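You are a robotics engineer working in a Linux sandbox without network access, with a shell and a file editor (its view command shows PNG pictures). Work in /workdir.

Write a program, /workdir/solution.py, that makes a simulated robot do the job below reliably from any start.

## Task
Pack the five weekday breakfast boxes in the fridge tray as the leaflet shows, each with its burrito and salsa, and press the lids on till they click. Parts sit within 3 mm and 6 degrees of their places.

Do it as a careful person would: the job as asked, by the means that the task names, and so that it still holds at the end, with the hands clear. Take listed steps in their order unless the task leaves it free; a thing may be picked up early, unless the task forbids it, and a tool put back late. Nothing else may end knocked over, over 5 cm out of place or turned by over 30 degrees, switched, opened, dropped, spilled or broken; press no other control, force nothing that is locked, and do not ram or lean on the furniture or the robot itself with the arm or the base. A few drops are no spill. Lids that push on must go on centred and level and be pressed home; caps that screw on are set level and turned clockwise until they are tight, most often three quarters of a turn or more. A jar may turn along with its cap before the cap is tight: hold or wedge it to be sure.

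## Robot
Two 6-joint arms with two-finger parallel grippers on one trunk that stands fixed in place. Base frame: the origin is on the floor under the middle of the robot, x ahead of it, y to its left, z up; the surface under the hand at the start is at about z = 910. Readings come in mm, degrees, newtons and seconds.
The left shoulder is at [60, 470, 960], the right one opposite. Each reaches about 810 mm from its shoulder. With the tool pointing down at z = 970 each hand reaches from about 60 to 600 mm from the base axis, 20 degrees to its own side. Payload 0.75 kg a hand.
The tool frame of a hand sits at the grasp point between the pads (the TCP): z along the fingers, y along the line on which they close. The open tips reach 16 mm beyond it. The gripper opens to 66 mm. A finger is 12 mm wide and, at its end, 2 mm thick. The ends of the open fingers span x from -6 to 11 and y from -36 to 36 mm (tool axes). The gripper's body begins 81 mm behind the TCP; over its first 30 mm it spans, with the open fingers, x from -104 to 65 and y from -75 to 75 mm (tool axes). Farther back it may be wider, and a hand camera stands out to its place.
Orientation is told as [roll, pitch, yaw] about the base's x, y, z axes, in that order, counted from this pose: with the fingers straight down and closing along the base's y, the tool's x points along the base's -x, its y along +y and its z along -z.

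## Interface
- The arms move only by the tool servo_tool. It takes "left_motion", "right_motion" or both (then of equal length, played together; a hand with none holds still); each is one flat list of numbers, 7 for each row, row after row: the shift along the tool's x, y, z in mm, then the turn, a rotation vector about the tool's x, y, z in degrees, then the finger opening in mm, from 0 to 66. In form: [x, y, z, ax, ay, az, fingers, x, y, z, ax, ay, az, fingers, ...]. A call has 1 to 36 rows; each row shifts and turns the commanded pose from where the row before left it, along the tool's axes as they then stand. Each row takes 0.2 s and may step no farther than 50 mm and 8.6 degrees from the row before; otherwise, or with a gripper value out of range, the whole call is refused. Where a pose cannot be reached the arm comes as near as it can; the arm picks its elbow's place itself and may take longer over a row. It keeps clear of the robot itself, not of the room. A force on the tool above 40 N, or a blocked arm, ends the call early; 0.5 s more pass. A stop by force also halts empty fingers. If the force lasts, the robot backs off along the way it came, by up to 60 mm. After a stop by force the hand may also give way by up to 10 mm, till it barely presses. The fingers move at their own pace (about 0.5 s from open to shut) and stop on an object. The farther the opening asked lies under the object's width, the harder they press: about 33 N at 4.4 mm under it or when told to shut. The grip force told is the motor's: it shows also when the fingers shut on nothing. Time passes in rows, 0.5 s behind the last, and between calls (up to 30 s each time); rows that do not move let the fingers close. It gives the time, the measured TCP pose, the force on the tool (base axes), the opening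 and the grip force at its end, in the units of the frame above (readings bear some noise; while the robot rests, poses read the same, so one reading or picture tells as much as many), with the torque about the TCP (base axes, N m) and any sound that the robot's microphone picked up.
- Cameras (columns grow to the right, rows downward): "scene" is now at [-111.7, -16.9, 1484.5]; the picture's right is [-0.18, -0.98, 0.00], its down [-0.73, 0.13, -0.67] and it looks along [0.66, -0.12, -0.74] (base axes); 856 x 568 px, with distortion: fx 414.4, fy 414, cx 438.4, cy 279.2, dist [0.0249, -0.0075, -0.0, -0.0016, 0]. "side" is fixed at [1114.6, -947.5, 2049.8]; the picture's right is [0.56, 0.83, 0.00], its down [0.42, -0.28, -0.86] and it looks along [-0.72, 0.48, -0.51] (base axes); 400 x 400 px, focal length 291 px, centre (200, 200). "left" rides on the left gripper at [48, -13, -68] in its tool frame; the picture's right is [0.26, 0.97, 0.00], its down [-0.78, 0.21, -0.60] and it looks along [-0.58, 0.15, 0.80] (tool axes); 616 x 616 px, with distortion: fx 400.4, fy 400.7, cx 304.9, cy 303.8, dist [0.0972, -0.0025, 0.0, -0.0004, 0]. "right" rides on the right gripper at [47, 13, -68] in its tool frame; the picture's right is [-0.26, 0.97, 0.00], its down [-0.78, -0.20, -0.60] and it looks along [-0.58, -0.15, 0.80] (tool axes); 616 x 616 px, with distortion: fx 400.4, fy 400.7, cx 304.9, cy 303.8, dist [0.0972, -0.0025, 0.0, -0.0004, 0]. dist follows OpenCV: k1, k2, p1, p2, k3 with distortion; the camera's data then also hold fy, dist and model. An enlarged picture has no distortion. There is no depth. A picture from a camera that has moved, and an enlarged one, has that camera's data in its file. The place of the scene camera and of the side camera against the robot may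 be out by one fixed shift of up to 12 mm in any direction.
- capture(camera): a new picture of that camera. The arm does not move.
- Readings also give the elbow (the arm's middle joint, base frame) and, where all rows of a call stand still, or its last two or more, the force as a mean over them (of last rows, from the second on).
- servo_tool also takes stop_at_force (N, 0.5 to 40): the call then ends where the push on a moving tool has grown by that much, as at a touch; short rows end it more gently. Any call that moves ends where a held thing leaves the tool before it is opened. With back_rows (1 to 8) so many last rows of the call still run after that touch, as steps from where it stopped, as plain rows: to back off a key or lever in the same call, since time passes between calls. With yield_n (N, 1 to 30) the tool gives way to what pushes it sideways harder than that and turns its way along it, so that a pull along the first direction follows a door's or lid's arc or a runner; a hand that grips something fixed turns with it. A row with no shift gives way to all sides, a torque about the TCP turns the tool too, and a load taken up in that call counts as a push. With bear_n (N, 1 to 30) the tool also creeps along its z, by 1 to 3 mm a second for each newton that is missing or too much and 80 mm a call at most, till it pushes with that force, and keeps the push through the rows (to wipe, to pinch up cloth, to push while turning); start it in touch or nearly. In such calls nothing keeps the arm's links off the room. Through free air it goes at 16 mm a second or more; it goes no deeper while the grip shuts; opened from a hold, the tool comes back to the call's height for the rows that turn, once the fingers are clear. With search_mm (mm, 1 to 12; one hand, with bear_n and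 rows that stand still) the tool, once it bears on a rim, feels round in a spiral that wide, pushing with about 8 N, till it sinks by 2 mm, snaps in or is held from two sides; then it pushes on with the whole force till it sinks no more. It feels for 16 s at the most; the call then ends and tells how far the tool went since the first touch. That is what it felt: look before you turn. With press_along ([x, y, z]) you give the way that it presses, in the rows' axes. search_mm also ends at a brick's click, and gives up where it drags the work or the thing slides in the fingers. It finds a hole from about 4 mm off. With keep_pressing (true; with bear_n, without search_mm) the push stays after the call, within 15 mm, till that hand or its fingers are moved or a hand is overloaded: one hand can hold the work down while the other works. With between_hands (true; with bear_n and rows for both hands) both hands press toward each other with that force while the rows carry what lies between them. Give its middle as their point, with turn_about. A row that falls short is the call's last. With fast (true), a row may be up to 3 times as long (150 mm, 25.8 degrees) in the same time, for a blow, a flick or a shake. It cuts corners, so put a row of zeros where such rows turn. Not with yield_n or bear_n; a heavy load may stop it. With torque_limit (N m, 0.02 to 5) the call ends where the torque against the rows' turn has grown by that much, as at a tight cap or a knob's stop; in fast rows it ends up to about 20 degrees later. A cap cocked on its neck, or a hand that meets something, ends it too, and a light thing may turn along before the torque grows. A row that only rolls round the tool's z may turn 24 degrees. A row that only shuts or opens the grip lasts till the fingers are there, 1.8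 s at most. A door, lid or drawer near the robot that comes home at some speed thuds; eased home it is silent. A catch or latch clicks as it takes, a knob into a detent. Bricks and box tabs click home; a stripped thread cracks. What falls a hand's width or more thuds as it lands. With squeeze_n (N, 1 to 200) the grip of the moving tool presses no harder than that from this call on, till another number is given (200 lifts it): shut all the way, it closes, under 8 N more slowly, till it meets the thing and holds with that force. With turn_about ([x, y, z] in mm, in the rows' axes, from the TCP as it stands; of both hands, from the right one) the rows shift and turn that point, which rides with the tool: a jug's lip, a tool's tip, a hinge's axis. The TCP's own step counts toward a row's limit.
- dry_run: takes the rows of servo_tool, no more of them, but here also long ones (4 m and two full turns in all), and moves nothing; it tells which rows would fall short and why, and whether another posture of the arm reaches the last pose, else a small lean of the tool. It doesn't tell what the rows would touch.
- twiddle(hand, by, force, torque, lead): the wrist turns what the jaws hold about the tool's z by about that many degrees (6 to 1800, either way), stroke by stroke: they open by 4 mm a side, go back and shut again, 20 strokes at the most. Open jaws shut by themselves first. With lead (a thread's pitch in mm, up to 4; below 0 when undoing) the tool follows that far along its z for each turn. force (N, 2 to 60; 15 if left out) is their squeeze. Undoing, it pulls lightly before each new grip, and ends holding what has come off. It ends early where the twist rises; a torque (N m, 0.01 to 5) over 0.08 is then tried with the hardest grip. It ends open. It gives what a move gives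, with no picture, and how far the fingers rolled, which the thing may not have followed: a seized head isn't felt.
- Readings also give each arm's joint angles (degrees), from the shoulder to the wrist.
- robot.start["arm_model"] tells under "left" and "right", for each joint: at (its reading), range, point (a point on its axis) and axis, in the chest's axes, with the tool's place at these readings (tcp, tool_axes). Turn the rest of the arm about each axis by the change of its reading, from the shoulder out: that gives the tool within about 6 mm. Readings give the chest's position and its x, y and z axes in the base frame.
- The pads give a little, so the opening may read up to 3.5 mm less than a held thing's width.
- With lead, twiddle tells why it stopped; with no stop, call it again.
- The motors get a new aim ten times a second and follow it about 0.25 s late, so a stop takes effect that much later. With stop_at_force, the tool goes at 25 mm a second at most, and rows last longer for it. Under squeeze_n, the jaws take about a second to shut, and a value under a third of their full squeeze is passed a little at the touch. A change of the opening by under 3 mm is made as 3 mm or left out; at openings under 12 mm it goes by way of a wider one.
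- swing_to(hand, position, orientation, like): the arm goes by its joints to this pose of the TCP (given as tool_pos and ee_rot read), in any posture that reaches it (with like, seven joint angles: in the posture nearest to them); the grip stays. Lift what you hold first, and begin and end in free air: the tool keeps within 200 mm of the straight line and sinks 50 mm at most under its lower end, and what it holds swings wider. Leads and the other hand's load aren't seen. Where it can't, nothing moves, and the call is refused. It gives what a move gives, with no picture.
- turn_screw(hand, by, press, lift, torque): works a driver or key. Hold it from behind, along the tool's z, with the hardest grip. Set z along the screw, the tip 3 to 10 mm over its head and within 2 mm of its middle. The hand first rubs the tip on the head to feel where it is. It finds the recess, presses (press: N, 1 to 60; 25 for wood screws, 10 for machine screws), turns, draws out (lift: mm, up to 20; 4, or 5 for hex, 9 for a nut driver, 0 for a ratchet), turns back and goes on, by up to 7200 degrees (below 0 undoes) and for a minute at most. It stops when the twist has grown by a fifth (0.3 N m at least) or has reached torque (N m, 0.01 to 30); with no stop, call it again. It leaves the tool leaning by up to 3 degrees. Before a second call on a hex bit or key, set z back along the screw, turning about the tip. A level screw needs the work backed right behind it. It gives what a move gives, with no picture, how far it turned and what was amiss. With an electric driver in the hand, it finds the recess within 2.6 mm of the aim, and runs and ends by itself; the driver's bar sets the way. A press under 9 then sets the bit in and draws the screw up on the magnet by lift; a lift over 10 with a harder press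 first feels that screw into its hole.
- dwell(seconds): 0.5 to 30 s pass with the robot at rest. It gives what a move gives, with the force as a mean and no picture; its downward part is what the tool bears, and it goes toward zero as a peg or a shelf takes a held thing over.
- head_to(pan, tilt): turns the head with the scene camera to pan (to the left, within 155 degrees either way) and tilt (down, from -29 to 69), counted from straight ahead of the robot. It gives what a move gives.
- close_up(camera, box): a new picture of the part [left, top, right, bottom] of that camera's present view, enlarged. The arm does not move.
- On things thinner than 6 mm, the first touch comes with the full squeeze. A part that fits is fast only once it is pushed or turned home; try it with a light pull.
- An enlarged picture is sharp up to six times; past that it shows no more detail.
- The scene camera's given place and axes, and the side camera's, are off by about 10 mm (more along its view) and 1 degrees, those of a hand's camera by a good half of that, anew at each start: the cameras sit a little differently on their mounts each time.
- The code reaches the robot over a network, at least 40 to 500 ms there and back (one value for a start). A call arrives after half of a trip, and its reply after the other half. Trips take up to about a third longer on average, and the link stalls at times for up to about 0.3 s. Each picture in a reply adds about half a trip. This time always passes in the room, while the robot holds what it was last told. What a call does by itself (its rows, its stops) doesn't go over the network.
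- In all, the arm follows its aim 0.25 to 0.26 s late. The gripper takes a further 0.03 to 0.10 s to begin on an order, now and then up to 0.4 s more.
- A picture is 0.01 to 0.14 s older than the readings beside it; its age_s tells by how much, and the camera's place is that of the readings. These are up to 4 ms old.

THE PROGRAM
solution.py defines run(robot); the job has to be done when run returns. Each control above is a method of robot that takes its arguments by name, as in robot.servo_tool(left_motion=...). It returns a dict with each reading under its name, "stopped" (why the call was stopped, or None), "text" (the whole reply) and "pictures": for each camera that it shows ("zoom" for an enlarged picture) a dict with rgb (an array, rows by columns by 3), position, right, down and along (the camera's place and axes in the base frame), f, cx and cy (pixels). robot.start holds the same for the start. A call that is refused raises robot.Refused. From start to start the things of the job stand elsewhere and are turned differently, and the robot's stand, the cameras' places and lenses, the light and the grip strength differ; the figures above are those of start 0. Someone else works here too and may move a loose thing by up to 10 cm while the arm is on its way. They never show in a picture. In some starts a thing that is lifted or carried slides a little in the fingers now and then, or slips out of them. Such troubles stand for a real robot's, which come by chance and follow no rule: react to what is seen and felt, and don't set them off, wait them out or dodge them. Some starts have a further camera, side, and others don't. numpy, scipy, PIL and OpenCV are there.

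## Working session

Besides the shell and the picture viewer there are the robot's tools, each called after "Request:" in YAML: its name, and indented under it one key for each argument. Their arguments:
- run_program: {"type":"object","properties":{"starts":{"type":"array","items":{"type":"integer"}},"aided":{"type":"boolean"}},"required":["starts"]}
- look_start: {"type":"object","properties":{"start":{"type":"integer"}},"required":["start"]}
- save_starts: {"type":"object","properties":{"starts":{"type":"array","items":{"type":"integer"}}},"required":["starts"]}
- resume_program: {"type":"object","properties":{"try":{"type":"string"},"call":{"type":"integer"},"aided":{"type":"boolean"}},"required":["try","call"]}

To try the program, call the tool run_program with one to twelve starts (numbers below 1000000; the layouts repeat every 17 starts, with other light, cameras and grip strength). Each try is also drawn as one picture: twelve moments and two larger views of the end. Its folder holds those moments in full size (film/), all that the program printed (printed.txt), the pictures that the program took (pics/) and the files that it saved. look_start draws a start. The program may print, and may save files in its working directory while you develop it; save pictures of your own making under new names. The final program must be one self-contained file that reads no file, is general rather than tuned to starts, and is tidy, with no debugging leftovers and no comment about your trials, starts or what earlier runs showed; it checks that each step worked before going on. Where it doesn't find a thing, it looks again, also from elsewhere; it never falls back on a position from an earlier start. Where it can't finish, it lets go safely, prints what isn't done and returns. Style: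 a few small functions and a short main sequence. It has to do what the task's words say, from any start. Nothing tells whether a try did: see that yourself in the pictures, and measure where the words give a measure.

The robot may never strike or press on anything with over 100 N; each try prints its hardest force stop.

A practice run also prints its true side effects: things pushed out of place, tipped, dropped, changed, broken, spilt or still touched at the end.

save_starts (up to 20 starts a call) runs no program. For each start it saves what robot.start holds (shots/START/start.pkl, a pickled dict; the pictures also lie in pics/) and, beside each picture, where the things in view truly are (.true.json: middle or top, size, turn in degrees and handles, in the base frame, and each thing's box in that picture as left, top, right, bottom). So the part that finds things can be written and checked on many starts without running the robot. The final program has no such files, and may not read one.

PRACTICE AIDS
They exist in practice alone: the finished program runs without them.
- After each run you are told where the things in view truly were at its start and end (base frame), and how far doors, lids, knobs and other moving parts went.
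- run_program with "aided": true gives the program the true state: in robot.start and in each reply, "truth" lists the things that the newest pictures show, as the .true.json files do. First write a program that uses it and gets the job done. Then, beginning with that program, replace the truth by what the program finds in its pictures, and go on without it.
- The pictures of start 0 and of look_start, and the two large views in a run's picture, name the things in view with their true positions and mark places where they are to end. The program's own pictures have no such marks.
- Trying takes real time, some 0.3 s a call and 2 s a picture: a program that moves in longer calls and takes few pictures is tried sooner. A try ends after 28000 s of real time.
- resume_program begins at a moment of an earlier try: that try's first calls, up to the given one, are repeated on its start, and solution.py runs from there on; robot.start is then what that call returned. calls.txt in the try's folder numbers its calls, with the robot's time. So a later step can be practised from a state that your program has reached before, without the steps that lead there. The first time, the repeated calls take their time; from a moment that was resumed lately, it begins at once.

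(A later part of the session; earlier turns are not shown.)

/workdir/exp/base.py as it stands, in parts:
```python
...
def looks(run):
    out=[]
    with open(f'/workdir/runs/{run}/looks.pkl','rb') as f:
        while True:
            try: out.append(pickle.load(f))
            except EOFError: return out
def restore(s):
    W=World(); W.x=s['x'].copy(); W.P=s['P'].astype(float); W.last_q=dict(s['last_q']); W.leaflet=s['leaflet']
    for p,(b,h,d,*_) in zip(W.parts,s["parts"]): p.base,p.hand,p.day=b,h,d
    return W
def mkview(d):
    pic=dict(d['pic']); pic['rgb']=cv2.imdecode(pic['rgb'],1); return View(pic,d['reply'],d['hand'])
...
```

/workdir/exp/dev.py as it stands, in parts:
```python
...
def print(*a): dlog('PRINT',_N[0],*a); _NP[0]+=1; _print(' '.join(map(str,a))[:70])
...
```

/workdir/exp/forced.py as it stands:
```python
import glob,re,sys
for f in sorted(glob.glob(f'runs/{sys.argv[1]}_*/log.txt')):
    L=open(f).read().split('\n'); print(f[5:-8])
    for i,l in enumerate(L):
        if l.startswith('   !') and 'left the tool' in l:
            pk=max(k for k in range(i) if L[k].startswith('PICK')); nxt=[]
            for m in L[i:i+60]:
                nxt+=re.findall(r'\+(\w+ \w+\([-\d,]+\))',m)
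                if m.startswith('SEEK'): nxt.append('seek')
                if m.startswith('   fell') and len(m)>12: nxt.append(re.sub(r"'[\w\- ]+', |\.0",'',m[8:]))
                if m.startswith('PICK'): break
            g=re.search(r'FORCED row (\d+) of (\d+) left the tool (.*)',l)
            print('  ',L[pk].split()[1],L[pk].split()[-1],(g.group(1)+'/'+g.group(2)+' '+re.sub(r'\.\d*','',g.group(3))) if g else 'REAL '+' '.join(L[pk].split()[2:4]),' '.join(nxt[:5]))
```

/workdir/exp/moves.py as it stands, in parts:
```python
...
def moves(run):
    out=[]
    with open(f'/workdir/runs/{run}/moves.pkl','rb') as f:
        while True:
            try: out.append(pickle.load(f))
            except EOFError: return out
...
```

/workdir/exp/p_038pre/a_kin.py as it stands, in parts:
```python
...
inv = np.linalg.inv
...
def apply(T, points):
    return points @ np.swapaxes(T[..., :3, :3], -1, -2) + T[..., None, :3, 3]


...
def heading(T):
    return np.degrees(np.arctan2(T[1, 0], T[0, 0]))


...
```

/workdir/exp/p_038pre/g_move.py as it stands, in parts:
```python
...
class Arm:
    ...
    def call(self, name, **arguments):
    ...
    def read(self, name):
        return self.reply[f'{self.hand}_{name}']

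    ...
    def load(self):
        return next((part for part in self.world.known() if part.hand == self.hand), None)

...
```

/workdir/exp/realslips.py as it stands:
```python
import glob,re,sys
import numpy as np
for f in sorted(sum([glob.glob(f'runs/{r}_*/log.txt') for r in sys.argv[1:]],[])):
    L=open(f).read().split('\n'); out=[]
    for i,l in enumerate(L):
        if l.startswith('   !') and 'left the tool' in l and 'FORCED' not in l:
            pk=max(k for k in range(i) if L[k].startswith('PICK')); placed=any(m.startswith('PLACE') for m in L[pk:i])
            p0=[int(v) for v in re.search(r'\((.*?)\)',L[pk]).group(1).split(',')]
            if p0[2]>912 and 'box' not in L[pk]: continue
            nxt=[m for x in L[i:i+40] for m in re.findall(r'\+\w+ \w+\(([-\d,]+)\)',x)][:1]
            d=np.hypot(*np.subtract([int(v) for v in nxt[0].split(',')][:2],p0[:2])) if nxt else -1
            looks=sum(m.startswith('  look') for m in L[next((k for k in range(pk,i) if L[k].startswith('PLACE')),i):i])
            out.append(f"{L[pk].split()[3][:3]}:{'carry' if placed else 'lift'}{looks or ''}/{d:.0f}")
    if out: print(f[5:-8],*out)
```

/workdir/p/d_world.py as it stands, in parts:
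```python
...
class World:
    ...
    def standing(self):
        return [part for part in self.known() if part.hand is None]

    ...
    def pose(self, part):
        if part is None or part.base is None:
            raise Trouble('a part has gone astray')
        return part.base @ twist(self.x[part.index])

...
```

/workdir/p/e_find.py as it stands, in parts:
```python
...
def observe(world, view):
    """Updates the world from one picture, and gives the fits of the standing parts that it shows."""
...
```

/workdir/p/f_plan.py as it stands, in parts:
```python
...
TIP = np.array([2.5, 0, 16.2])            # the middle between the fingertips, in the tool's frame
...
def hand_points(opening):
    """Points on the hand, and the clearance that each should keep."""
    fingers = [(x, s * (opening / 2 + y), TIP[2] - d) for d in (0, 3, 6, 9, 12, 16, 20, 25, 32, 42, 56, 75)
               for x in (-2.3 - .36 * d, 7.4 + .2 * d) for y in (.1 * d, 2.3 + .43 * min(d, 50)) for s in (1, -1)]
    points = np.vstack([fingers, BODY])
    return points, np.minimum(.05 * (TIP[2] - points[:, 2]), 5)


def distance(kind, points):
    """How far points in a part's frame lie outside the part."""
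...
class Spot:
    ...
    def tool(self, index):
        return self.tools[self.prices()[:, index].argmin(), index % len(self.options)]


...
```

```bash
cd /workdir; sed -n 105,200p runs/038_start121/log.txt | cut -c1-200; cat exp/refind.py | head -60; cat exp/base.py
```

```text
   stroke 139 12 0.9 n 1 [-0.  -1.1  0.3 -0.  -0.3 -0.3] F [1.5, 0.9, -1.2]
  look 140 r t=323 gtra:0.88/40
   load 140 0.85/54 held [ 0.2  0.2  0.   0.4 -0.3 -0.1] op 56.7
   settle 142 0.8 n 2 d=479
   stroke 143 -0.5 1.8 n 1 [-0.8 -0.7  0.1 -0.8 -0.6 -0.1] F [0.3, 0.5, -0.1]
   ~ 144 box[557, -172, 932][0, -1, 0]
   fingers 144 61.7 -> 61.7 0.0 1.0s
  look 147 r t=334 gtra:1.00/149 gbox:0.98/104 rcup:0.97/29
   result [-0.8 -0.5  0.3  0.3 -0.1  0. ]
   ACCEPT green box 3 [-0.8 -0.5  0.3  0. ] [-0.8 -0.5  0.3  0. ]
ADVANCE 147
PICK 149 yellow box (787,241,910,32) Lp-81/46
  look 151 l t=345 ybox:0.97/39
   settle 151 0.7 n 0 d=601
   settle 152 0.6 n 0 d=601
   ~ 153 box[633, 254, 926][1, 0, 0]
   ~ 154 box[632, 254, 926][-1, 0, 0]
   stroke 154 0 4.4 n 2 [ 1.2  0.6  0.   1.3  0.5 -0.1] F [-2.8, 0.1, 1.7]
   ~ 155 box[633, 254, 926][1, 0, 0]
   settle 156 0.2 n 1 d=601
   ~ 158 box[633, 253, 926][0, -1, 0]
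   stroke 158 0 5.6 n 2 [ 1.3 -0.6  0.   1.3 -0.6  0.1] F [-11.1, 2.1, 0.8]
   ~ 159 box[633, 254, 926][0, 1, 0]
   settle 160 1.0 n 1 d=601
   ~ 161 box[633, 253, 926][0, -1, 0]
   ~ 162 box[633, 254, 926][0, 1, 0]
   stroke 162 0 4.2 n 2 [-1.4  0.6  0.  -1.5  0.7  0.2] F [-5.6, 0.8, 0.4]
TROUBLE in pick the fingers did not get down at the yellow box
PRINT 162 Trying again: the fingers did not get down at the yellow box
RECOVER 162 
   fingers 163 27.0 -> 27.0 0.1 1.9s
   ~ 164 box[632, 254, 926][-1, 0, 0]
INSPECT 165 [706.1 215.6]
  look 167 l t=373 gtra:0.87/71 obox:1.00/97 ybox:1.00/60
ADVANCE 167
PICK 168 yellow box (786,240,910,32) Lp-81/46
  look 170 l t=378 obox:1.00/20 ybox:1.00/39
   settle 171 0.6 n 1 d=601
   settle 172 0.7 n 0 d=601
   stroke 174 0 5.5 n 2 [-0.3 -0.1  0.  -0.2 -0.1  0.2] F [5.3, -1.7, 4.5]
   settle 175 0.7 n 0 d=601
   ~ 176 box[633, 254, 926][1, 0, 0]
   ~ 177 box[634, 253, 926][1, -1, 0]
   stroke 177 0 5.4 n 2 [0.9 0.5 0.  1.1 0.2 0.3] F [9.8, -1.6, 8.6]
   ~ 178 box[633, 253, 926][-1, 0, 0]
   settle 180 0.8 n 2 d=601
   ~ 182 box[634, 253, 926][1, 0, 0]
   stroke 182 0 4.9 n 2 [-0.3 -0.7  0.  -0.3 -0.8  0.2] F [-2.4, 0.1, 2.8]
TROUBLE in pick the fingers did not get down at the yellow box
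PRINT 182 Trying again: the fingers did not get down at the yellow box
RECOVER 182 
   ~ 183 box[633, 253, 926][-1, 0, 0]
   fingers 183 27.3 -> 27.3 0.0 1.4s
INSPECT 185 [706.4 213.6]
  look 187 l t=407 gtra:0.88/73 obox:1.00/98 ybox:1.00/59
ADVANCE 187
PICK 188 yellow box (786,241,910,32) Lp-81/46
  look 190 l t=412 ybox:0.97/39
   settle 190 0.3 n 0 d=600
   settle 191 0.5 n 0 d=600
   ~ 192 box[634, 253, 926][1, 0, 0]
   stroke 193 0 4.0 n 2 [ 1.2 -0.2  0.   1.4 -0.4 -0. ] F [0.0, -1.1, 1.6]
   settle 196 0.9 n 2 d=600
   stroke 200 0 2.7 n 4 [ 0.3  1.3  0.   0.3  1.2 -0. ] F [-12.3, 3.6, -0.9]
   ~ 201 box[785, 241, 926][1, 0, 0]
   fingers 201 0 -> 2.0 29.9 1.2s
  look 203 l t=432 
   load 203 1.00/25 held [ 0.6  1.1 -0.8  0.6  0.9  0.2] op 1.8
PLACE 203 yellow box [559.4 -85.7 915.5] 1
  look 206 l t=445 gtra:1.00/54 gbur:1.00/34
   load 206 1.00/25 held [-0.3 -0.2 -0.7 -0.2  0.5 -0.1] op 1.8
   settle 207 0.4 n 1 d=579
   stroke 208 12 -3.8 n 1 [ 0.2  0.5 -0.2  0.2  0.5  0.2] F [1.0, -2.0, -0.9]
  look 209 l t=449 gtra:1.00/36
   load 209 1.00/25 held [-0.1  0.1 -0.2 -0.1  0.1 -0. ] op 1.8
   settle 209 0.5 n 0 d=579
   stroke 210 -0.5 1.1 n 1 [-0.1  1.  -0.3 -0.1  0.9  0.3] F [4.2, -2.6, 0.3]
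   ~ 211 box[557, -84, 932][0, 0, -1]
   fingers 211 15.8 -> 15.8 0.1 1.6s
  look 214 l t=457 gtra:1.00/186 ybox:1.00/41 gbox:1.00/57 gbur:1.00/43 rcup:1.00/48
   result [-0.   0.6  0.3  0.  -0.1 -0.3]
   ACCEPT yellow box 2 [-0.   0.6  0.3 -0.3] [-0.   0.6  0.3 -0.3]
ADVANCE 214
PICK 215 orange box (635,253,910,-102) Lp81/35
  look 218 l t=475 gtra:0.96/23 obox:1.00/32
   settle 219 0.7 n 1 d=536
   settle 220 0.1 n 0 d=536
   stroke 221 0 -0.8 n 1 [ 0.2 -0.8 -0.   0.1 -0.8  0.1] F [-0.6, 0.4, 0.0]
   ~ 222 box[634, 254, 926][0, 1, 0]
   fingers 222 0 -> 2.4 30.1 1.2s
  look 224 l t=484 gtra:1.00/22
   load 224 None held [-0.  0.  0. -0. -0. -0.] op 2.0
PLACE 224 orange box [360. 440. 910.] 60
  look 227 l t=496 
   load 227 None held [-0.  0.  0. -0. -0. -0.] op 2.0
   settle 229 0.6 n 2 d=480
# replays the looks after a drop with the present finder: START:PICK[:count]
exec(open('/workdir/exp/base.py').read())
import os,re
RUN=os.environ.get('RUN','037'); V=int(os.environ.get('V',0)); ims=[]
_merit=merit; MER=[]
def merit(view,part,fit):
    m=_merit(view,part,fit); MER.append((m,fit,part)); return m
for a in sys.argv[1:]:
    r,n,k=(a.split(':')+['3'])[:3]; L=looks(f'{RUN}_start'+r); log=open(f'/workdir/runs/{RUN}_start{r}/log.txt').read().split('\n')
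    i=next(i for i,l in enumerate(log) if l.startswith('PICK '+n+' ')); name=' '.join(log[i].split()[2:4]); i=next(j for j in range(i,len(log)) if log[j].startswith('RECOVER'))
    ns=[int(l.split()[1]) for l in log[i:] if l.startswith('  look')][:int(k)]; W=None
    for n_ in ns:
        d=next(d for d in L if d['n']==n_); v=mkview(d); im=cv2.imdecode(d['pic']['rgb'],1)
        if W is None:
            W=restore(d['world']); m=re.search(r'INSPECT \d+ \[\s*([-\d.]+)\s+([-\d.]+)',' '.join(log[i:i+12]))
            lost=[p for p in W.parts if p.base is None and str(p)==name][:1]
            for p in lost: p.last=pose([float(m.group(1)),float(m.group(2)),910])
        MER.clear(); t=time.time(); fits=observe(W,v); out=[]
        for p in lost:
            if p.base is not None:
                T=W.pose(p); f=W.fit(v,p); drawfit(im,v,f,2); c=apply(T,np.array([[0,0,SIZE[p.kind][2]/2]]))[0]
                out.append(f'{p} c={c.round().astype(int).tolist()} yaw {heading(T):.0f} tilt {np.degrees(np.arccos(T[2,2].clip(-1,1))):.0f} m {f.match:.2f}/{f.seen}')
                tt=[t_ for t_ in d['truth'] if p.kind in t_['name'] and norm(np.subtract(t_['centre'],c))<40]; out+=[str((t_['centre'],t_['yaw'],t_['tilt'])) for t_ in tt[:1]]
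            else:
                c=[e for e in MER if e[2] is p and e[1].seen>20]
                if c: f=max(c,key=lambda e:e[1].match)[1]; drawfit(im,v,f,2); out.append(f'not found; {len(c)} guesses, best {f.match:.2f}/{f.seen} share {f.share:.2f}')
        print(r,n_,*out,'%.1fs'%(time.time()-t)); cv2.putText(im,f"{r}:{n_}",(5,25),0,.8,(255,255,0),2); ims.append(small(im,400))
#save('a',tile(ims,int(os.environ.get('N',4))))
    for p in lost:
        if p.base is None: continue
        days=[d for d in range(5) if LEAFLET[p.kind][d]==p.hue and not W.filled(p.kind,d) and W.filled('box',d)]
        for day in days[:1]:
            t=time.time(); leg=plan(W,p,goal_pose(W,p.kind,day))
            if leg is None: print('   no plan'); continue
            i,s,e=leg; g=(s.options*2)[i]; T=s.tool(i); print('   plan',g.hand,'cost %.1f'%s.prices().min(0)[i],'tool z',T[:3,2],'y',T[:3,1],'q',W.aim(g.hand,T).round(),'to',e.T[:3,3].round(),'%.1fs'%(time.time()-t))
save('a',tile(ims,int(os.environ.get('N',4))))
import glob,pickle,time,sys,json
for f in sorted(glob.glob('/workdir/p/[a-y]_*.py')): exec(compile(open(f).read(),f,'exec'))
np.set_printoptions(precision=2,suppress=True,linewidth=200)
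def save(name,im): cv2.imwrite('/workdir/v/'+name+'.png',np.ascontiguousarray(im[:,:,::-1]))
def tile(ims,n):
    h=max(i.shape[0] for i in ims); w=max(i.shape[1] for i in ims)
    ims=[cv2.copyMakeBorder(i,0,h-i.shape[0],0,w-i.shape[1],0) for i in ims]
    while len(ims)%n: ims.append(ims[0]*0)
    return np.vstack([np.hstack(ims[i:i+n]) for i in range(0,len(ims),n)])
def small(im,s): return cv2.resize(im,(s,s),interpolation=cv2.INTER_AREA)
def dots(im,uv,col,r=1.3):
    for u in uv:
        if abs(u).max()<2000: cv2.circle(im,(int(round(u[0]*8)),int(round(u[1]*8))),int(r*8),col,-1,cv2.LINE_AA,3)
def drawfit(im,view,fit,r=1.3):
    if not hasattr(fit,'good'): return
    uv=view.project(apply(fit.T,fit.edges[:,:3])); dots(im,uv[fit.good],(0,255,255),r); dots(im,uv[~fit.good],(255,0,255),r)
def views007(st):
    L=pickle.load(open(f'/workdir/runs/007_start{st}/log.pkl','rb'))
    return [View(d['pic'],d['r'],d['hand']) for d in L],L

def looks(run):
    out=[]
    with open(f'/workdir/runs/{run}/looks.pkl','rb') as f:
        while True:
            try: out.append(pickle.load(f))
            except EOFError: return out
def restore(s):
    W=World(); W.x=s['x'].copy(); W.P=s['P'].astype(float); W.last_q=dict(s['last_q']); W.leaflet=s['leaflet']
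    for p,(b,h,d,*_) in zip(W.parts,s["parts"]): p.base,p.hand,p.day=b,h,d
    return W
def mkview(d):
    pic=dict(d['pic']); pic['rgb']=cv2.imdecode(pic['rgb'],1); return View(pic,d['reply'],d['hand'])
def replay(run,ns,parts=None,n=3,name='a',size=616):
    L=[d for d in looks(run) if d['n'] in ns]; ims=[]
    for d in L:
        W=restore(d['world']); v=mkview(d); im=cv2.imdecode(d['pic']['rgb'],1); W.arrive(v); v.hide_fingers(W.relative(v,None))
        for p in W.known():
            if p.hand not in (None,v.hand) or (parts and p.kind not in parts): continue
            uv=v.project(apply(W.relative(v,p),corners(p.kind)))
            if (uv.max(0)<0).any() or (uv.min(0)>616).any(): continue
            try: f=W.fit(v,p)
            except Exception as e: print(d['n'],p,'ERR'); continue
            drawfit(im,v,f,2)
            if f.seen>=10: print(d['n'],p,p.hand,'%.2f/%d'%(f.match,f.seen),untwist(inv(W.relative(v,p))@f.T))
        cv2.putText(im,str(d['n']),(5,25),0,.8,(255,255,0),2); ims.append(small(im,size))
    save(name,tile(ims,n))
def timeline(run,f=lambda t:True):
    last={}
    for d in looks(run):
        out=[]
        for t in d['truth'] or []:
            c=np.array(t['centre']); k=t['name'].split()[-1][:3]
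            if not f(t): continue
            near=[(norm(c-v),kk) for kk,v in last.items() if kk[0]==k]
            dist,key=min(near) if near else (1e9,None)
            if dist>20: last[(k,len(last))]=c
            elif dist>0: out.append(f'{k}{c.astype(int).tolist()}{(c-last[key]).astype(int).tolist()}'); last[key]=c
        if out: print(d['n'],*out)
```

```bash
cd /workdir; cat > exp/hit.py <<'E'
# which hand points are nearest to things at a call: RUN call...
exec(open('/workdir/exp/base.py').read())
run=sys.argv[1]
M=[]
with open(f'/workdir/runs/{run}/moves.pkl','rb') as f:
    while True:
        try: M.append(pickle.load(f))
        except EOFError: break
L=looks(run)
for a in sys.argv[2:]:
    n,op=a.split(':'); n=int(n); op=float(op)
    d=[d for d in L if d['n']<=n][-1]; W=restore(d['world']); v=mkview(d); observe(W,v)
    m=[m for m in M if m['n']==n][-1]; T=W.tool(m['hand'],m['q'])
    pts,mar=hand_points(op); P=apply(T,pts)
    print(n,'tip',apply(T,TIP[None])[0],'z',T[:3,2],'y',T[:3,1],'q',m['q'])
    for p in W.standing():
        dd=distance(p.kind,apply(inv(W.pose(p)),P))
        if dd.min()<25:
            print('  ',p,W.pose(p)[:3,3],round(heading(W.pose(p))))
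            for i in np.argsort(dd)[:5]: print('      %.1f'%dd[i],pts[i],P[i],apply(inv(W.pose(p)),P[i][None])[0])
E
python3 exp/hit.py 038_start121 154:21 158:21 200:21; grep -n "did not get down" runs/03[2-8]_*/log.txt | grep PRINT; grep -n -B16 "TROUBLE in pick the fingers did not get down" runs/038_start122/log.txt | grep "PICK\|stroke"
```

```text
154 tip [715.78 204.22 943.77] z [ 0.39 -0.61 -0.69] y [-0.84 -0.54 -0.01] q [ 12.91  59.36  25.43  35.06  64.41 129.83]
   orange box [634.88 253.19 910.21] -103
      4.4 [-101.    0.  -94.] [634.71 331.82 944.93] [-76.64 -17.06  34.98]
      5.0 [-101.   24.  -94.] [614.45 318.95 944.77] [-59.69 -34.05  34.84]
      10.6 [-101.  -24.  -94.] [654.96 344.69 945.1 ] [-93.59  -0.07  35.11]
      12.4 [-110.    0. -117.] [622.4  351.08 954.29] [-92.75 -33.21  44.45]
      15.7 [-17.42  30.86 -25.8 ] [665.98 224.87 958.13] [21.02 36.7  47.7 ]
   yellow box [787.24 240.18 909.93] 32
      4.2 [ -6.62 -17.96   4.2 ] [722.9  226.48 945.57] [-61.69  22.78  35.68]
      4.2 [ -6.62 -11.7    4.2 ] [717.61 223.13 945.53] [-67.95  22.76  35.64]
      5.4 [ -8.06 -12.1    0.2 ] [715.85 226.62 947.25] [-67.58  26.66  37.36]
      5.4 [ -8.06 -19.68   0.2 ] [722.25 230.68 947.3 ] [-60.    26.68  37.4 ]
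      7.1 [ -9.5 -12.5  -3.8] [714.1  230.11 948.97] [-67.2   30.55  39.07]
158 tip [715.89 203.05 944.91] z [ 0.39 -0.61 -0.69] y [-0.84 -0.54 -0.  ] q [ 12.89  59.65  24.82  35.45  64.65 129.95]
   orange box [634.88 253.19 910.21] -103
      4.6 [-101.   24.  -94.] [614.71 317.91 945.1 ] [-58.73 -33.57  35.17]
      5.3 [-101.    0.  -94.] [634.98 330.76 945.15] [-75.66 -16.56  35.19]
      9.6 [-101.  -24.  -94.] [655.25 343.6  945.2 ] [-92.59   0.45  35.21]
      12.5 [-110.    0. -117.] [622.7  350.1  954.37] [-91.87 -32.7   44.52]
      16.7 [-17.42  30.86 -25.8 ] [666.13 223.88 959.15] [21.96 37.06 48.72]
   yellow box [787.24 240.18 909.93] 32
      5.3 [ -6.62 -17.96   4.2 ] [723.04 225.32 946.54] [-62.2   21.72  36.64]
      5.3 [ -6.62 -11.7    4.2 ] [717.75 221.97 946.53] [-68.46  21.71  36.64]
      6.3 [ -8.06 -12.1    0.2 ] [716.   225.47 948.22] [-68.06  25.61  38.33]
      6.3 [ -8.06 -19.68   0.2 ] [722.4  229.53 948.24] [-60.48  25.63  38.34]
      7.6 [ 7.4 10.5 16.2] [708.81 194.59 948.45] [-90.62   3.32  38.6 ]
200 tip [713.55 205.15 941.83] z [ 0.38 -0.6  -0.7 ] y [-0.85 -0.53 -0.01] q [ 13.01  59.47  25.12  34.34  65.15 130.32]
   orange box [634.88 253.33 910.38] -102
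      3.5 [-101.    0.  -94.] [632.96 333.02 945.19] [-77.53 -18.4   34.85]
      6.6 [-101.   24.  -94.] [612.65 320.22 945.06] [-60.79 -35.6   34.74]
      11.3 [-101.  -24.  -94.] [653.26 345.81 945.33] [-94.27  -1.2   34.96]
      12.6 [-110.    0. -117.] [620.8  352.21 954.88] [-93.77 -34.27  44.58]
      14.4 [-17.42  30.86 -25.8 ] [663.95 225.82 956.87] [20.88 34.24 46.43]
   yellow box [786.1  240.19 909.74] 32
      3.2 [ -6.62 -17.96   4.2 ] [720.77 227.37 943.83] [-62.1   23.84  34.22]
      3.2 [ -6.62 -11.7    4.2 ] [715.47 224.03 943.8 ] [-68.36  23.83  34.19]
      4.0 [ -8.06 -12.1    0.2 ] [713.74 227.51 945.58] [-67.97  27.69  35.97]
      4.0 [ -8.06 -19.68   0.2 ] [720.15 231.55 945.62] [-60.39  27.7   36.  ]
      5.8 [ -9.5 -12.5  -3.8] [712.01 230.98 947.35] [-67.58  31.55  37.75]
runs/032_start36/log.txt:348:PRINT 378 Trying again: the fingers did not get down at the red burrito
runs/032_start36/log.txt:368:PRINT 406 Trying again: the fingers did not get down at the red burrito
runs/032_start36/log.txt:395:PRINT 431 Trying again: the fingers did not get down at the red burrito
runs/032_start38/log.txt:402:PRINT 459 Trying again: the fingers did not get down at the red burrito
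runs/032_start38/log.txt:428:PRINT 488 Trying again: the fingers did not get down at the red burrito
runs/032_start38/log.txt:452:PRINT 515 Trying again: the fingers did not get down at the red burrito
runs/032_start38/log.txt:748:PRINT 795 Trying again: the fingers did not get down at the red burrito
runs/032_start41/log.txt:333:PRINT 390 Trying again: the fingers did not get down at the red burrito
runs/032_start41/log.txt:353:PRINT 420 Trying again: the fingers did not get down at the red burrito
runs/032_start47/log.txt:305:PRINT 347 Trying again: the fingers did not get down at the red burrito
runs/032_start47/log.txt:322:PRINT 373 Trying again: the fingers did not get down at the red burrito
runs/032_start47/log.txt:340:PRINT 403 Trying again: the fingers did not get down at the red burrito
runs/032_start50/log.txt:305:PRINT 327 Trying again: the fingers did not get down at the green burrito
runs/033_start65/log.txt:172:PRINT 226 Trying again: the fingers did not get down at the yellow box
runs/037_start105/log.txt:189:PRINT 213 Trying again: the fingers did not get down at the yellow box
runs/037_start105/log.txt:808:PRINT 943 Trying again: the fingers did not get down at the red burrito
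runs/037_start105/log.txt:828:PRINT 963 Trying again: the fingers did not get down at the red burrito
runs/037_start105/log.txt:847:PRINT 983 Trying again: the fingers did not get down at the red burrito
runs/037_start105/log.txt:869:PRINT 1004 Trying again: the fingers did not get down at the red burrito
runs/037_start105/log.txt:890:PRINT 1024 Trying again: the fingers did not get down at the red burrito
runs/037_start105/log.txt:910:PRINT 1046 Trying again: the fingers did not get down at the red burrito
runs/037_start105/log.txt:928:PRINT 1066 Trying again: the fingers did not get down at the red burrito
runs/037_start105/log.txt:945:PRINT 1086 Trying again: the fingers did not get down at the red burrito
runs/037_start105/log.txt:968:PRINT 1109 Trying again: the fingers did not get down at the red burrito
runs/037_start105/log.txt:987:PRINT 1129 Trying again: the fingers did not get down at the red burrito
runs/037_start105/log.txt:1004:PRINT 1146 Trying again: the fingers did not get down at the red burrito
runs/037_start105/log.txt:1022:PRINT 1164 Trying again: the fingers did not get down at the red burrito
runs/037_start105/log.txt:1042:PRINT 1183 Trying again: the fingers did not get down at the red burrito
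runs/037_start111/log.txt:1175:PRINT 1545 Trying again: the fingers did not get down at the red burrito
runs/038_start121/log.txt:133:PRINT 162 Trying again: the fingers did not get down at the yellow box
runs/038_start121/log.txt:154:PRINT 182 Trying again: the fingers did not get down at the yellow box
runs/038_start122/log.txt:136:PRINT 167 Trying again: the fingers did not get down at the yellow box
runs/038_start122/log.txt:156:PRINT 185 Trying again: the fingers did not get down at the yellow box
runs/038_start130/log.txt:909:PRINT 931 Trying again: the fingers did not get down at the green burrito
runs/038_start130/log.txt:929:PRINT 952 Trying again: the fingers did not get down at the green burrito
runs/038_start130/log.txt:951:PRINT 972 Trying again: the fingers did not get down at the green burrito
123-PICK 153 yellow box (768,270,910,35) Lp-81/46
127-   stroke 160 0 6.7 n 2 [ 1.   0.8  0.   1.2  0.5 -0.3] F [10.0, -1.9, 7.4]
131-   stroke 163 0 6.0 n 2 [ 1.9 -0.7  0.   2.1 -1.  -0. ] F [-6.6, 1.8, 3.9]
134-   stroke 167 0 4.7 n 2 [-1.1  0.5  0.  -1.   0.4 -0.4] F [3.3, -1.5, 5.4]
143-PICK 173 yellow box (767,269,910,35) Lp-81/46
148-   stroke 179 0 4.7 n 2 [0.5 0.5 0.  0.7 0.2 0.5] F [-3.4, 1.1, 3.4]
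152-   stroke 182 0 4.3 n 2 [ 0.5 -0.1  0.   0.7 -0.4  0.4] F [1.3, -0.1, 5.5]
154-   stroke 185 0 5.0 n 2 [ 0.5 -0.6  0.   0.6 -0.7  0.4] F [-2.4, 0.2, 3.2]
```

```bash
cd /workdir; grep -n "PICK\|PLACE\|PRINT\|+clear\|LOST\|SEEK\|REJECT\|SHUT\|DRAG" runs/038_start127/log.txt | tail -42 | cut -c1-170; echo; grep -n "PICK\|PLACE\|PRINT\|+clear\|LOST\|SEEK\|REJECT\|SHUT\|DRAG" runs/038_start130/log.txt | tail -28 | cut -c1-170
```

```text
562:PLACE 572 green cup [509.9  33.5 919.2] 0
566:PRINT 574 Trying again: forced drop
573:PICK 584 green cup (412,-32,910,-0) L0/35
582:PLACE 595 green cup [509.9  33.4 919.1] 0
597:PICK 609 green cup (318,-207,910,20) R0/35
605:PLACE 618 green cup [509.5 -52.4 919. ] 0
623:PICK 638 red cup (447,-245,910,-1) R0/35
631:PLACE 646 red cup [ 509.6 -138.   919. ] 0
645:PICK 657 clear lid (538,-290,911,96) R-30/28
653:PLACE 667 clear lid [350. -80. 910.] 135
671:PICK 681 clear lid (350,-80,910,135) L-30/28
679:PLACE 692 clear lid [568.  204.5 942.6] 0
687:SHUT 703 0 clicks 0
698:PICK 712 clear lid (647,-286,910,88) R-30/46
706:PLACE 721 clear lid [350. -80. 910.] 135
724:PICK 735 clear lid (350,-80,910,135) L-30/35
732:PLACE 744 clear lid [567. 120. 943.] 0
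740:SHUT 755 1 clicks 0
756:PICK 770 clear lid (353,-349,910,94) R-60/51
764:PLACE 778 clear lid [567.3  32.5 943.4] 0
772:SHUT 787 2 clicks 0
788:PICK 802 clear lid (444,-425,910,91) R-30/41
796:PLACE 810 clear lid [566.4 -52.4 943.2] 0
805:SHUT 818 3 clicks 0
816:DRAG 827 (764,-389,910,101)
829:  look 849 r t=1941  +clear lid(678,-404,910,104)
831:DRAG 849 (678,-404,910,104)
844:  look 871 r t=2001  +clear lid(592,-422,910,108)
851:PICK 874 clear lid (592,-423,910,108) R-30/35
859:PLACE 882 clear lid [ 566.5 -137.7  943. ] 0
864:PRINT 884 Trying again: forced drop
871:SEEK 892 clear lid [ 564.  -136.5]
889:  look 935 r t=2139 gtra:0.96/56 +clear lid(583,-191,934,2)
896:PICK 938 clear lid (584,-187,929,2) R-45/28
908:PRINT 950 Trying again: the clear lid has slipped
915:SEEK 956 clear lid [ 588.  -190.4]
923:  look 969 l t=2220 gtra:0.96/108 bbox:1.00/26 +clear lid(570,-133,958,-1)
930:PICK 973 clear lid (570,-135,955,-0) R-30/28
937:PRINT 979 Trying again: the clear lid has moved
945:PICK 982 clear lid (585,-189,931,3) R-30/41
948:PRINT 984 Trying again: the clear lid has moved
955:PRINT 990 Not done: FRI lid

884:PRINT 903 Trying again: forced drop
889:  look 911 r t=2027 gtra:0.96/128 ybox:0.97/67 gbox:0.61/38 +clear lid(544,-134,961,121)
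894:   REJECT green burrito 1 [ 2.1 -2.3  0.1  0. ] [ 0.6 -1.5 -0.8  0.1]
896:PICK 916 green burrito (576,12,918,0) L3/51
909:PRINT 931 Trying again: the fingers did not get down at the green burrito
915:   REJECT green burrito 1 [ 1.5  2.   0.1 -0.2] [-0.3  2.9 -0.5 -0.2]
916:PICK 937 green burrito (575,16,918,0) L3/51
929:PRINT 952 Trying again: the fingers did not get down at the green burrito
937:   REJECT green burrito 1 [ 1.9  2.2 -0.5 -0.7] [-0.1  2.8 -1.  -0.7]
938:PICK 958 green burrito (575,16,918,-0) L3/51
951:PRINT 972 Trying again: the fingers did not get down at the green burrito
957:   REJECT green burrito 1 [ 1.9  3.2 -0.6 -0.1] [-0.1  3.7 -1.  -0.2]
958:PICK 978 green burrito (575,17,918,0) L3/51
968:PLACE 987 green burrito [574.6  14.  918.4] 0
987:PICK 1005 clear lid (543,-134,962,121) L-45/55
995:PLACE 1015 clear lid [549.9  14.4 942.7] 1
1004:SHUT 1026 1 clicks 0
1020:PICK 1038 clear lid (455,-507,911,90) R-30/35
1028:PLACE 1046 clear lid [549.2 -73.6 943. ] 0
1036:SHUT 1061 2 clicks 0
1053:PICK 1072 clear lid (327,-496,910,94) R-30/28
1061:PLACE 1080 clear lid [ 549.6 -156.3  943.3] 0
1070:SHUT 1088 3 clicks 0
1086:PICK 1098 clear lid (762,-526,910,134) R-45/46
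1094:PLACE 1108 clear lid [ 549.9 -246.   943.6] 0
1111:PRINT 1119 Trying again: the clear lid does not go down
1120:  look 1130 r t=2517  +clear lid(760,-526,910,135)
1123:PRINT 1130 Not done: FRI lid
```

```bash
cd /workdir; sed -n 1086,1123p runs/038_start130/log.txt | cut -c1-190; echo ...; grep -n "green burrito" runs/038_start130/log.txt | cut -c1-170 | head -30; sed -n 889,986p runs/038_start130/log.txt | cut -c1-170
```

```text
PICK 1098 clear lid (762,-526,910,134) R-45/46
  look 1100 r t=2450 clid:0.86/70
   settle 1101 0.7 n 1 d=579
   settle 1102 0.5 n 0 d=579
   stroke 1105 0 -0.3 n 3 [-1.1  0.4 -0.  -0.9  0.2 -0.3] F [13.0, 2.3, -0.5]
   fingers 1106 0 -> 54.9 14.2 1.6s
  look 1108 r t=2464 
   load 1108 1.00/35 held [-0.  0.  0. -0.  0.  0.] op 54.3
PLACE 1108 clear lid [ 549.9 -246.   943.6] 0
  look 1110 r t=2472 gtra:1.00/27
   settle 1111 0.6 n 1 d=391
   ~ 1112 box[556, -247, 932][1, 0, 0]
   stroke 1112 12 -0.9 n 1 [ 1.4 -0.3 -0.1  1.4 -0.7  0.1] F [0.3, -0.3, -0.4]
   settle 1113 0.6 n 1 d=391
   ~ 1114 bur[582, -247, 941][1, 0, 0] cup[500, -247, 940][1, 0, 0]
   ~ 1115 bur[582, -246, 941][0, 1, 0]
   stroke 1115 -0.5 5.2 n 2 [ 1.5  0.2 -0.2  1.5  1.   0.2] F [-1.0, -1.2, 6.0]
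   ~ 1116 cup[500, -246, 940][0, 1, 0]
   stroke 1116 12 -3.4 n 1 [ 0.7 -0.1  0.2  0.7  0.3 -0.2] F [2.4, 1.8, -0.1]
   settle 1116 0.8 n 0 d=391
   ~ 1117 bur[583, -246, 941][1, 0, 0] box[557, -246, 932][1, 1, 0] cup[501, -246, 940][1, 0, 0]
   stroke 1118 -0.5 4.9 n 2 [ 2.2  0.9  0.   2.2  1.4 -0. ] F [-1.2, 0.4, 7.6]
   ~ 1119 bur[582, -246, 941][-1, 0, 0] bur[582, -159, 941][1, 0, 0] box[556, -246, 932][-1, 0, 0] cup[500, -246, 940][-1, 0, 0]
   stroke 1119 12 -6.4 n 1 [ 0.8  0.7  0.3  0.8  1.5 -0.3] F [1.2, 1.6, -0.4]
TROUBLE in place the clear lid does not go down
PRINT 1119 Trying again: the clear lid does not go down
RECOVER 1119 
   ~ 1120 bur[581, -159, 941][-1, 0, 0]
   dwell 1120
   ~ 1121 bur[581, -246, 941][-1, 0, 0] box[555, -247, 932][-1, -1, 0] cup[499, -246, 940][-1, 0, 0]
   settle 1123 0.7 n 1 d=576
   stroke 1125 1 5.8 n 2 [-1.  -0.4 -0.2 -0.4  0.2  0.2] F [-7.0, -2.7, 0.3]
   fingers 1126 62.7 -> 62.7 0.0 1.4s
INSPECT 1128 [ 718.5 -483.5]
  look 1130 r t=2517  +clear lid(760,-526,910,135)
ADVANCE 1130
RECOVER 1130 
PRINT 1130 Not done: FRI lid
...
4:  look 7 l t=20  +red burrito(364,-2,910,2) +green burrito(330,71,910,0) +red burrito(345,151,910,6) +red burrito(355,-68,910,178)
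5:  look 10 l t=29 rbur:0.97/64 gbur:0.97/60 rbur:1.00/66 +green burrito(361,-140,910,0)
371:PICK 414 green burrito (333,80,910,-0) L3/55
379:PLACE 422 green burrito [574.2  13.6 918.8] 0
395:   ACCEPT green burrito 1 [ 1.1 -1.7  0.2  0.6] [ 0.5 -1.3 -0.4  0.4]
513:PICK 553 green burrito (368,-131,910,1) R3/28
522:PLACE 561 green burrito [ 574.8 -157.2  919. ] 0
537:   ACCEPT green burrito 3 [ 1.2  0.6  0.7 -0.9] [ 0.9 -1.1 -0.3 -0.8]
870:   ACCEPT green burrito 1 [ 1.5 -1.6  0.5  0.1] [ 0.2 -0.8 -0.4  0. ]
894:   REJECT green burrito 1 [ 2.1 -2.3  0.1  0. ] [ 0.6 -1.5 -0.8  0.1]
896:PICK 916 green burrito (576,12,918,0) L3/51
908:TROUBLE in pick the fingers did not get down at the green burrito
909:PRINT 931 Trying again: the fingers did not get down at the green burrito
915:   REJECT green burrito 1 [ 1.5  2.   0.1 -0.2] [-0.3  2.9 -0.5 -0.2]
916:PICK 937 green burrito (575,16,918,0) L3/51
928:TROUBLE in pick the fingers did not get down at the green burrito
929:PRINT 952 Trying again: the fingers did not get down at the green burrito
937:   REJECT green burrito 1 [ 1.9  2.2 -0.5 -0.7] [-0.1  2.8 -1.  -0.7]
938:PICK 958 green burrito (575,16,918,-0) L3/51
950:TROUBLE in pick the fingers did not get down at the green burrito
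951:PRINT 972 Trying again: the fingers did not get down at the green burrito
957:   REJECT green burrito 1 [ 1.9  3.2 -0.6 -0.1] [-0.1  3.7 -1.  -0.2]
958:PICK 978 green burrito (575,17,918,0) L3/51
968:PLACE 987 green burrito [574.6  14.  918.4] 0
980:   ACCEPT green burrito 1 [ 0.9  0.6 -0.  -0.2] [-1.2  0.9 -0.4 -0.4]
985:   ACCEPT green burrito 1 [ 1.7  0.6 -0.3 -0.2] [-0.1  0.3 -0.8 -0.6]
1051:   ACCEPT green burrito 3 [ 1.2  0.4  0.8 -0.9] [ 0.7 -1.2 -0.2 -0.8]
1131:  green burrito 575.2 14.8 917.9 0.1  1
1133:  green burrito 575.9 -157.4 919.2 -0.5  3
  look 911 r t=2027 gtra:0.96/128 ybox:0.97/67 gbox:0.61/38 +clear lid(544,-134,961,121)
ADVANCE 911
REVIEW 913 1
  look 915 l t=2042 gtra:1.00/122 obox:1.00/91 clid:0.74/38
   ACCEPT orange box 1 [ 1.4 -0.9  0.9 -0.1] [ 1.4 -0.9  0.9 -0.1]
   REJECT green burrito 1 [ 2.1 -2.3  0.1  0. ] [ 0.6 -1.5 -0.8  0.1]
ADVANCE 915
PICK 916 green burrito (576,12,918,0) L3/51
   dwell 919
  look 920 l t=2051 gtra:0.96/25 obox:0.98/58 gbur:0.97/62
   settle 921 0.9 n 1 d=588
   settle 922 0.9 n 0 d=588
   ~ 923 bur[582, 13, 941][0, 2, 0]
   stroke 925 0 4.8 n 3 [ 1.  -0.7  0.   0.4 -0.7 -0.6] F [4.4, -6.3, 5.7]
   settle 926 0.8 n 0 d=588
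   ~ 928 bur[582, 14, 941][0, 1, 0]
   stroke 928 0 4.8 n 2 [ 2.4  0.1  0.   1.7  0.1 -1. ] F [-1.8, 2.0, 4.0]
   settle 929 0.6 n 0 d=588
   stroke 931 0 5.0 n 2 [ 1.4 -0.9  0.   0.7 -0.9 -0.7] F [4.2, -6.1, 5.3]
TROUBLE in pick the fingers did not get down at the green burrito
PRINT 931 Trying again: the fingers did not get down at the green burrito
RECOVER 931 
   fingers 932 50.2 -> 50.2 0.1 1.6s
INSPECT 934 [565.3  15.9]
  look 936 l t=2082 gtra:0.98/121 obox:1.00/57 gbur:0.94/64 clid:0.79/29
ADVANCE 936
   REJECT green burrito 1 [ 1.5  2.   0.1 -0.2] [-0.3  2.9 -0.5 -0.2]
PICK 937 green burrito (575,16,918,0) L3/51
  look 939 l t=2089 gtra:0.95/21 obox:1.00/57 gbur:0.98/60
   settle 939 1.0 n 0 d=584
   settle 941 1.0 n 1 d=584
   ~ 942 bur[582, 16, 941][0, 2, 0]
   stroke 943 0 6.5 n 2 [-1.5 -1.2  0.  -2.1 -1.2 -0.5] F [-4.4, 5.4, 1.6]
   settle 946 1.1 n 2 d=584
   ~ 947 box[557, 13, 932][0, 1, 0] bur[582, 17, 941][0, 1, 0]
   stroke 948 0 5.3 n 2 [ 1.9  0.4  0.   1.2  0.4 -0.6] F [-3.4, 4.5, 3.7]
   settle 950 1.0 n 1 d=584
   ~ 951 cup[499, 14, 940][0, 1, 0]
   stroke 952 0 5.8 n 2 [ 3.4 -0.5  0.   3.1 -0.5 -0.5] F [3.1, -4.5, 7.4]
TROUBLE in pick the fingers did not get down at the green burrito
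PRINT 952 Trying again: the fingers did not get down at the green burrito
RECOVER 952 
   ~ 953 cup[499, 13, 940][0, -1, 0]
   fingers 953 49.2 -> 49.1 0.2 2.2s
   ~ 954 bur[580, 99, 941][-1, 1, 0]
INSPECT 955 [567.3  18.5]
  look 957 l t=2124 gtra:0.99/114 obox:1.00/66 gbur:0.91/64 clid:0.71/28
ADVANCE 957
   REJECT green burrito 1 [ 1.9  2.2 -0.5 -0.7] [-0.1  2.8 -1.  -0.7]
PICK 958 green burrito (575,16,918,-0) L3/51
  look 960 l t=2129 obox:1.00/52 gbur:0.98/51
   settle 961 1.2 n 1 d=586
   settle 962 0.9 n 0 d=586
   stroke 964 0 5.4 n 2 [ 3.   0.2  0.   2.6  0.2 -0.6] F [4.9, -6.9, 4.8]
   settle 966 0.5 n 1 d=586
   ~ 967 bur[582, 16, 941][0, -1, 0]
   stroke 968 0 5.4 n 2 [ 2.8  0.5  0.   2.3  0.5 -0.6] F [-1.5, 2.2, 5.0]
   ~ 969 bur[582, 17, 941][0, 1, 0]
   settle 970 0.2 n 1 d=586
   ~ 972 bur[582, 16, 941][0, -1, 0]
   stroke 972 0 5.8 n 2 [ 2.7 -1.1  0.   2.  -1.1 -0.5] F [-1.6, 1.6, 4.9]
TROUBLE in pick the fingers did not get down at the green burrito
PRINT 972 Trying again: the fingers did not get down at the green burrito
RECOVER 972 
   fingers 973 49.4 -> 49.4 0.1 1.2s
INSPECT 975 [566.9  16.6]
  look 977 l t=2162 gtra:0.99/118 obox:1.00/65 gbur:0.84/64 clid:0.75/28
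ADVANCE 977
   REJECT green burrito 1 [ 1.9  3.2 -0.6 -0.1] [-0.1  3.7 -1.  -0.2]
PICK 978 green burrito (575,17,918,0) L3/51
  look 980 l t=2168 gtra:1.00/21 obox:1.00/53 gbur:0.98/58
   settle 980 1.0 n 0 d=586
   settle 982 0.8 n 1 d=586
   ~ 983 cup[499, 14, 940][0, 1, 0] bur[582, 15, 941][0, -1, 0]
   stroke 984 0 3.9 n 2 [ 0.2 -1.   0.   0.  -1.  -0.2] F [-5.9, 8.8, -0.7]
   ~ 985 bur[581, 13, 941][-1, -2, 0]
   fingers 985 0 -> 40.0 10.0 1.7s
  look 987 l t=2180 
   load 987 0.91/34 held [-0.  0. -0. -0. -0.  0.] op 40.0
PLACE 987 green burrito [574.6  14.  918.4] 0
  look 989 l t=2186 
   load 989 0.88/34 held [-0.  0. -0. -0. -0.  0.] op 40.0
   settle 993 0.6 n 4 d=589
   stroke 994 12 -2.2 n 1 [-0.2  2.   0.  -0.2  2.  -0. ] F [-1.7, 2.3, -2.6]
  look 995 l t=2195 
   load 995 0.91/34 held [-0.  0. -0. -0. -0.  0.] op 40.0
   settle 997 0.6 n 2 d=589
   stroke 998 0.5 -0.9 n 1 [ 0.   0.6  0.1  0.   0.6 -0.1] F [-4.0, 4.9, -1.5]
   fingers 999 45.0 -> 45.0 0.0 1.2s
  look 1002 l t=2207 gtra:0.95/37 obox:1.00/71 gbur:0.97/62
   result [-0.1  0.7 -0.2  0.1 -0.2 -0.3]
   ACCEPT green burrito 1 [ 0.9  0.6 -0.  -0.2] [-1.2  0.9 -0.4 -0.4]
ADVANCE 1002
REVIEW 1003 1
  look 1005 l t=2214 gtra:0.98/122 obox:1.00/91 clid:0.83/36
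   ACCEPT orange box 1 [1.8 0.1 0.5 0.4] [1.8 0.1 0.5 0.4]
   ACCEPT green burrito 1 [ 1.7  0.6 -0.3 -0.2] [-0.1  0.3 -0.8 -0.6]
   ACCEPT red cup 1 [0.6 0.7 1.4 0.4] [-1.2  1.   0.9  0.1]
```

```bash
cd /workdir; python3 exp/realslips.py 2>&1 | tail -45 | cut -c1-170; python3 exp/forced.py 038 | cut -c1-200 | head -60
```

```text
038_start119
   263 R3/10 11/26 red burrito [ 508 -167 1007] [([410, -87, 939], -113, 101)] red burrito(414,-85,914,157)
   327 R3/46 9/23 red burrito [ 519  -37 1006] [([409, -4, 939], -85, 101)] red burrito(416,-1,916,5)
   386 L3/41 REAL red burrito red burrito(361,164,910,173)
   467 R0/35 19/23 green cup [503  -69 964] green cup(506,-67,918,0)
038_start120
   212 R-7/46 9/22 green burrito [ 533  -50 1006] [([433, -40, 949], -80, 120)] green burrito(438,-37,926,9)
   233 R3/28 3/18 green burrito [ 429  -38 1027] [([416, -17, 941], -112, 103)] green burrito(417,-18,920,-2)
   253 R3/41 REAL green burrito green burrito(408,-18,928,-0)
   269 R3/46 REAL green burrito green burrito(408,-18,928,-0)
   291 R3/51 REAL green burrito green burrito(409,-18,928,-0)
   313 R3/55 REAL green burrito green burrito(410,-18,928,-0)
   337 R-7/41 REAL green burrito green burrito(409,-18,928,1)
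   358 R-7/51 REAL green burrito green burrito(409,-18,929,1)
   382 R-7/55 REAL green burrito green burrito(410,-17,927,2)
   406 R3/46 REAL green burrito green burrito(408,-17,929,1)
   450 R3/51 REAL green burrito green burrito(410,-16,928,2)
   471 R3/41 REAL green burrito green burrito(416,-12,919,2)
   492 R3/35 REAL green burrito green burrito(409,-15,928,2)
   508 R3/55 REAL green burrito green burrito(409,-14,928,2)
   530 R-7/46 REAL green burrito green burrito(410,-14,928,2)
   552 R-7/41 REAL green burrito green burrito(410,-14,928,3)
038_start121
   332 R3/41 15/23 red burrito [587 -84 996 ] red burrito(586,-83,918,-0)
   396 L3/41 REAL red burrito red burrito(355,159,910,-5)
   433 R0/51 25/29 red cup [502  83 964] red cup(504,91,918,1)
   527 R0/28 16/26 green cup [ 500 -174  998] green cup(455,-231,924,-0)
   654 R45/46 REAL clear lid clear lid(636,-391,910,92)
038_start122
   334 R3/41 9/22 red burrito [ 541  -52 1007] [([432, -13, 949], -81, 120)] seek red burrito(441,-16,925,9)
   392 R3/41 22/26 red burrito [582 -75 965] red burrito(582,-76,918,-0)
   498 R0/35 18/28 green cup [496 -78  999 ] green cup(459,-118,924,0)
038_start123
   336 L3/55 14/26 green burrito [ 541   34 1009] [([432, 106, 949], -97, 120)] green burrito(442,102,930,-7)
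   488 R0/51 31/38 red cup [499   93 970] [([499, 98, 952], -59, 53)] seek red cup(749,-54,928,74)
   511 R0/51 27/32 red cup [498  95 966] [([500, 97, 951], -55, 49)] seek red cup(349,99,927,55)
038_start125
   263 R3/20 REAL red burrito red burrito(372,-77,910,1)
   288 R3/28 10/25 red burrito [ 527 -196  1007 ] [([465, -130, 964], -94, 91)] red burrito(475,-126,949,-4)
   309 R3/35 9/18 red burrito [ 585 -250 1008] red burrito(551,-213,954,-1)
   376 R-7/28 REAL red burrito 
   404 R-7/35 REAL red burrito 
   426 R3/51 REAL red burrito 
   488 R3/20 REAL red burrito red burrito(585,-259,920,0)
   642 R0/35 17/26 red cup [501   6 998] seek red cup(773,-179,928,161)
   666 R0/35 8/44 red cup [ 433 -271  997] red cup(454,-315,910,-0) seek red cup(375,-75,927,-61)
038_start127
   305 R3/51 16/21 green burrito [594 -52 964] green burrito(593,-50,919,-1)
   371 L3/55 10/27 red burrito [ 489  151 1007] red burrito(407,234,910,137)
   391 L-7/55 73/78 red burrito [591  33 962] red burrito(595,28,919,-0)
   441 L3/35 21/26 green burrito [593 119 967] green burrito(591,119,919,-1)
   481 L0/41 33/39 red cup [512 205 965] red cup(515,201,919,0)
   523 L0/35 18/26 red cup [511 120 989] [([494, 79, 961], -163, 44)] red cup(501,90,946,-89)
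   564 R0/41 14/25 green cup [496  18 998] green cup(412,-32,910,-0)
   874 R-30/35 12/21 clear lid [ 564 -136 1018] seek clear lid(583,-191,934,2)
038_start129
038_start130
   255 R3/28 15/26 red burrito [ 567 -235 1006] red burrito(528,-204,955,-1)
   276 L3/35 18/22 red burrito [576  99 966] red burrito(575,96,919,-2)
   295 R3/20 REAL red burrito 
```

```bash
cd /workdir; cat exp/realslips.py; python3 exp/realslips.py 032 033 034 037 038 2>&1 | tail -50 | cut -c1-170
```

```text
import glob,re,sys
import numpy as np
for f in sorted(sum([glob.glob(f'runs/{r}_*/log.txt') for r in sys.argv[1:]],[])):
    L=open(f).read().split('\n'); out=[]
    for i,l in enumerate(L):
        if l.startswith('   !') and 'left the tool' in l and 'FORCED' not in l:
            pk=max(k for k in range(i) if L[k].startswith('PICK')); placed=any(m.startswith('PLACE') for m in L[pk:i])
            p0=[int(v) for v in re.search(r'\((.*?)\)',L[pk]).group(1).split(',')]
            if p0[2]>912 and 'box' not in L[pk]: continue
            nxt=[m for x in L[i:i+40] for m in re.findall(r'\+\w+ \w+\(([-\d,]+)\)',x)][:1]
            d=np.hypot(*np.subtract([int(v) for v in nxt[0].split(',')][:2],p0[:2])) if nxt else -1
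            looks=sum(m.startswith('  look') for m in L[next((k for k in range(pk,i) if L[k].startswith('PLACE')),i):i])
            out.append(f"{L[pk].split()[3][:3]}:{'carry' if placed else 'lift'}{looks or ''}/{d:.0f}")
    if out: print(f[5:-8],*out)
032_start22 bur:lift/43
032_start34 bur:lift/1
032_start38 bur:carry/186
032_start46 box:lift/21 bur:lift/1 bur:lift/0 cup:lift/11
032_start47 cup:lift/10
032_start50 bur:lift/1 cup:lift/7
033_start56 box:carry/54 bur:lift/2
033_start61 cup:carry/16
034_start69 box:lift/2 box:lift/6 lid:carry/424
034_start72 box:carry/140 bur:lift/5
034_start74 bur:carry/276 cup:carry/167
034_start80 box:carry/256 bur:carry/8
034_start82 box:carry1/408
034_start83 box:carry/18
037_start102 box:carry1/5
037_start106 bur:carry2/314
037_start117 bur:carry/-1 cup:lift/2
038_start119 bur:carry/5
038_start121 bur:lift/1 lid:carry/20
038_start125 bur:lift/2
038_start130 cup:lift/11
038_start132 bur:lift/1
038_start135 box:lift/3 box:lift/10 bur:carry/12
```

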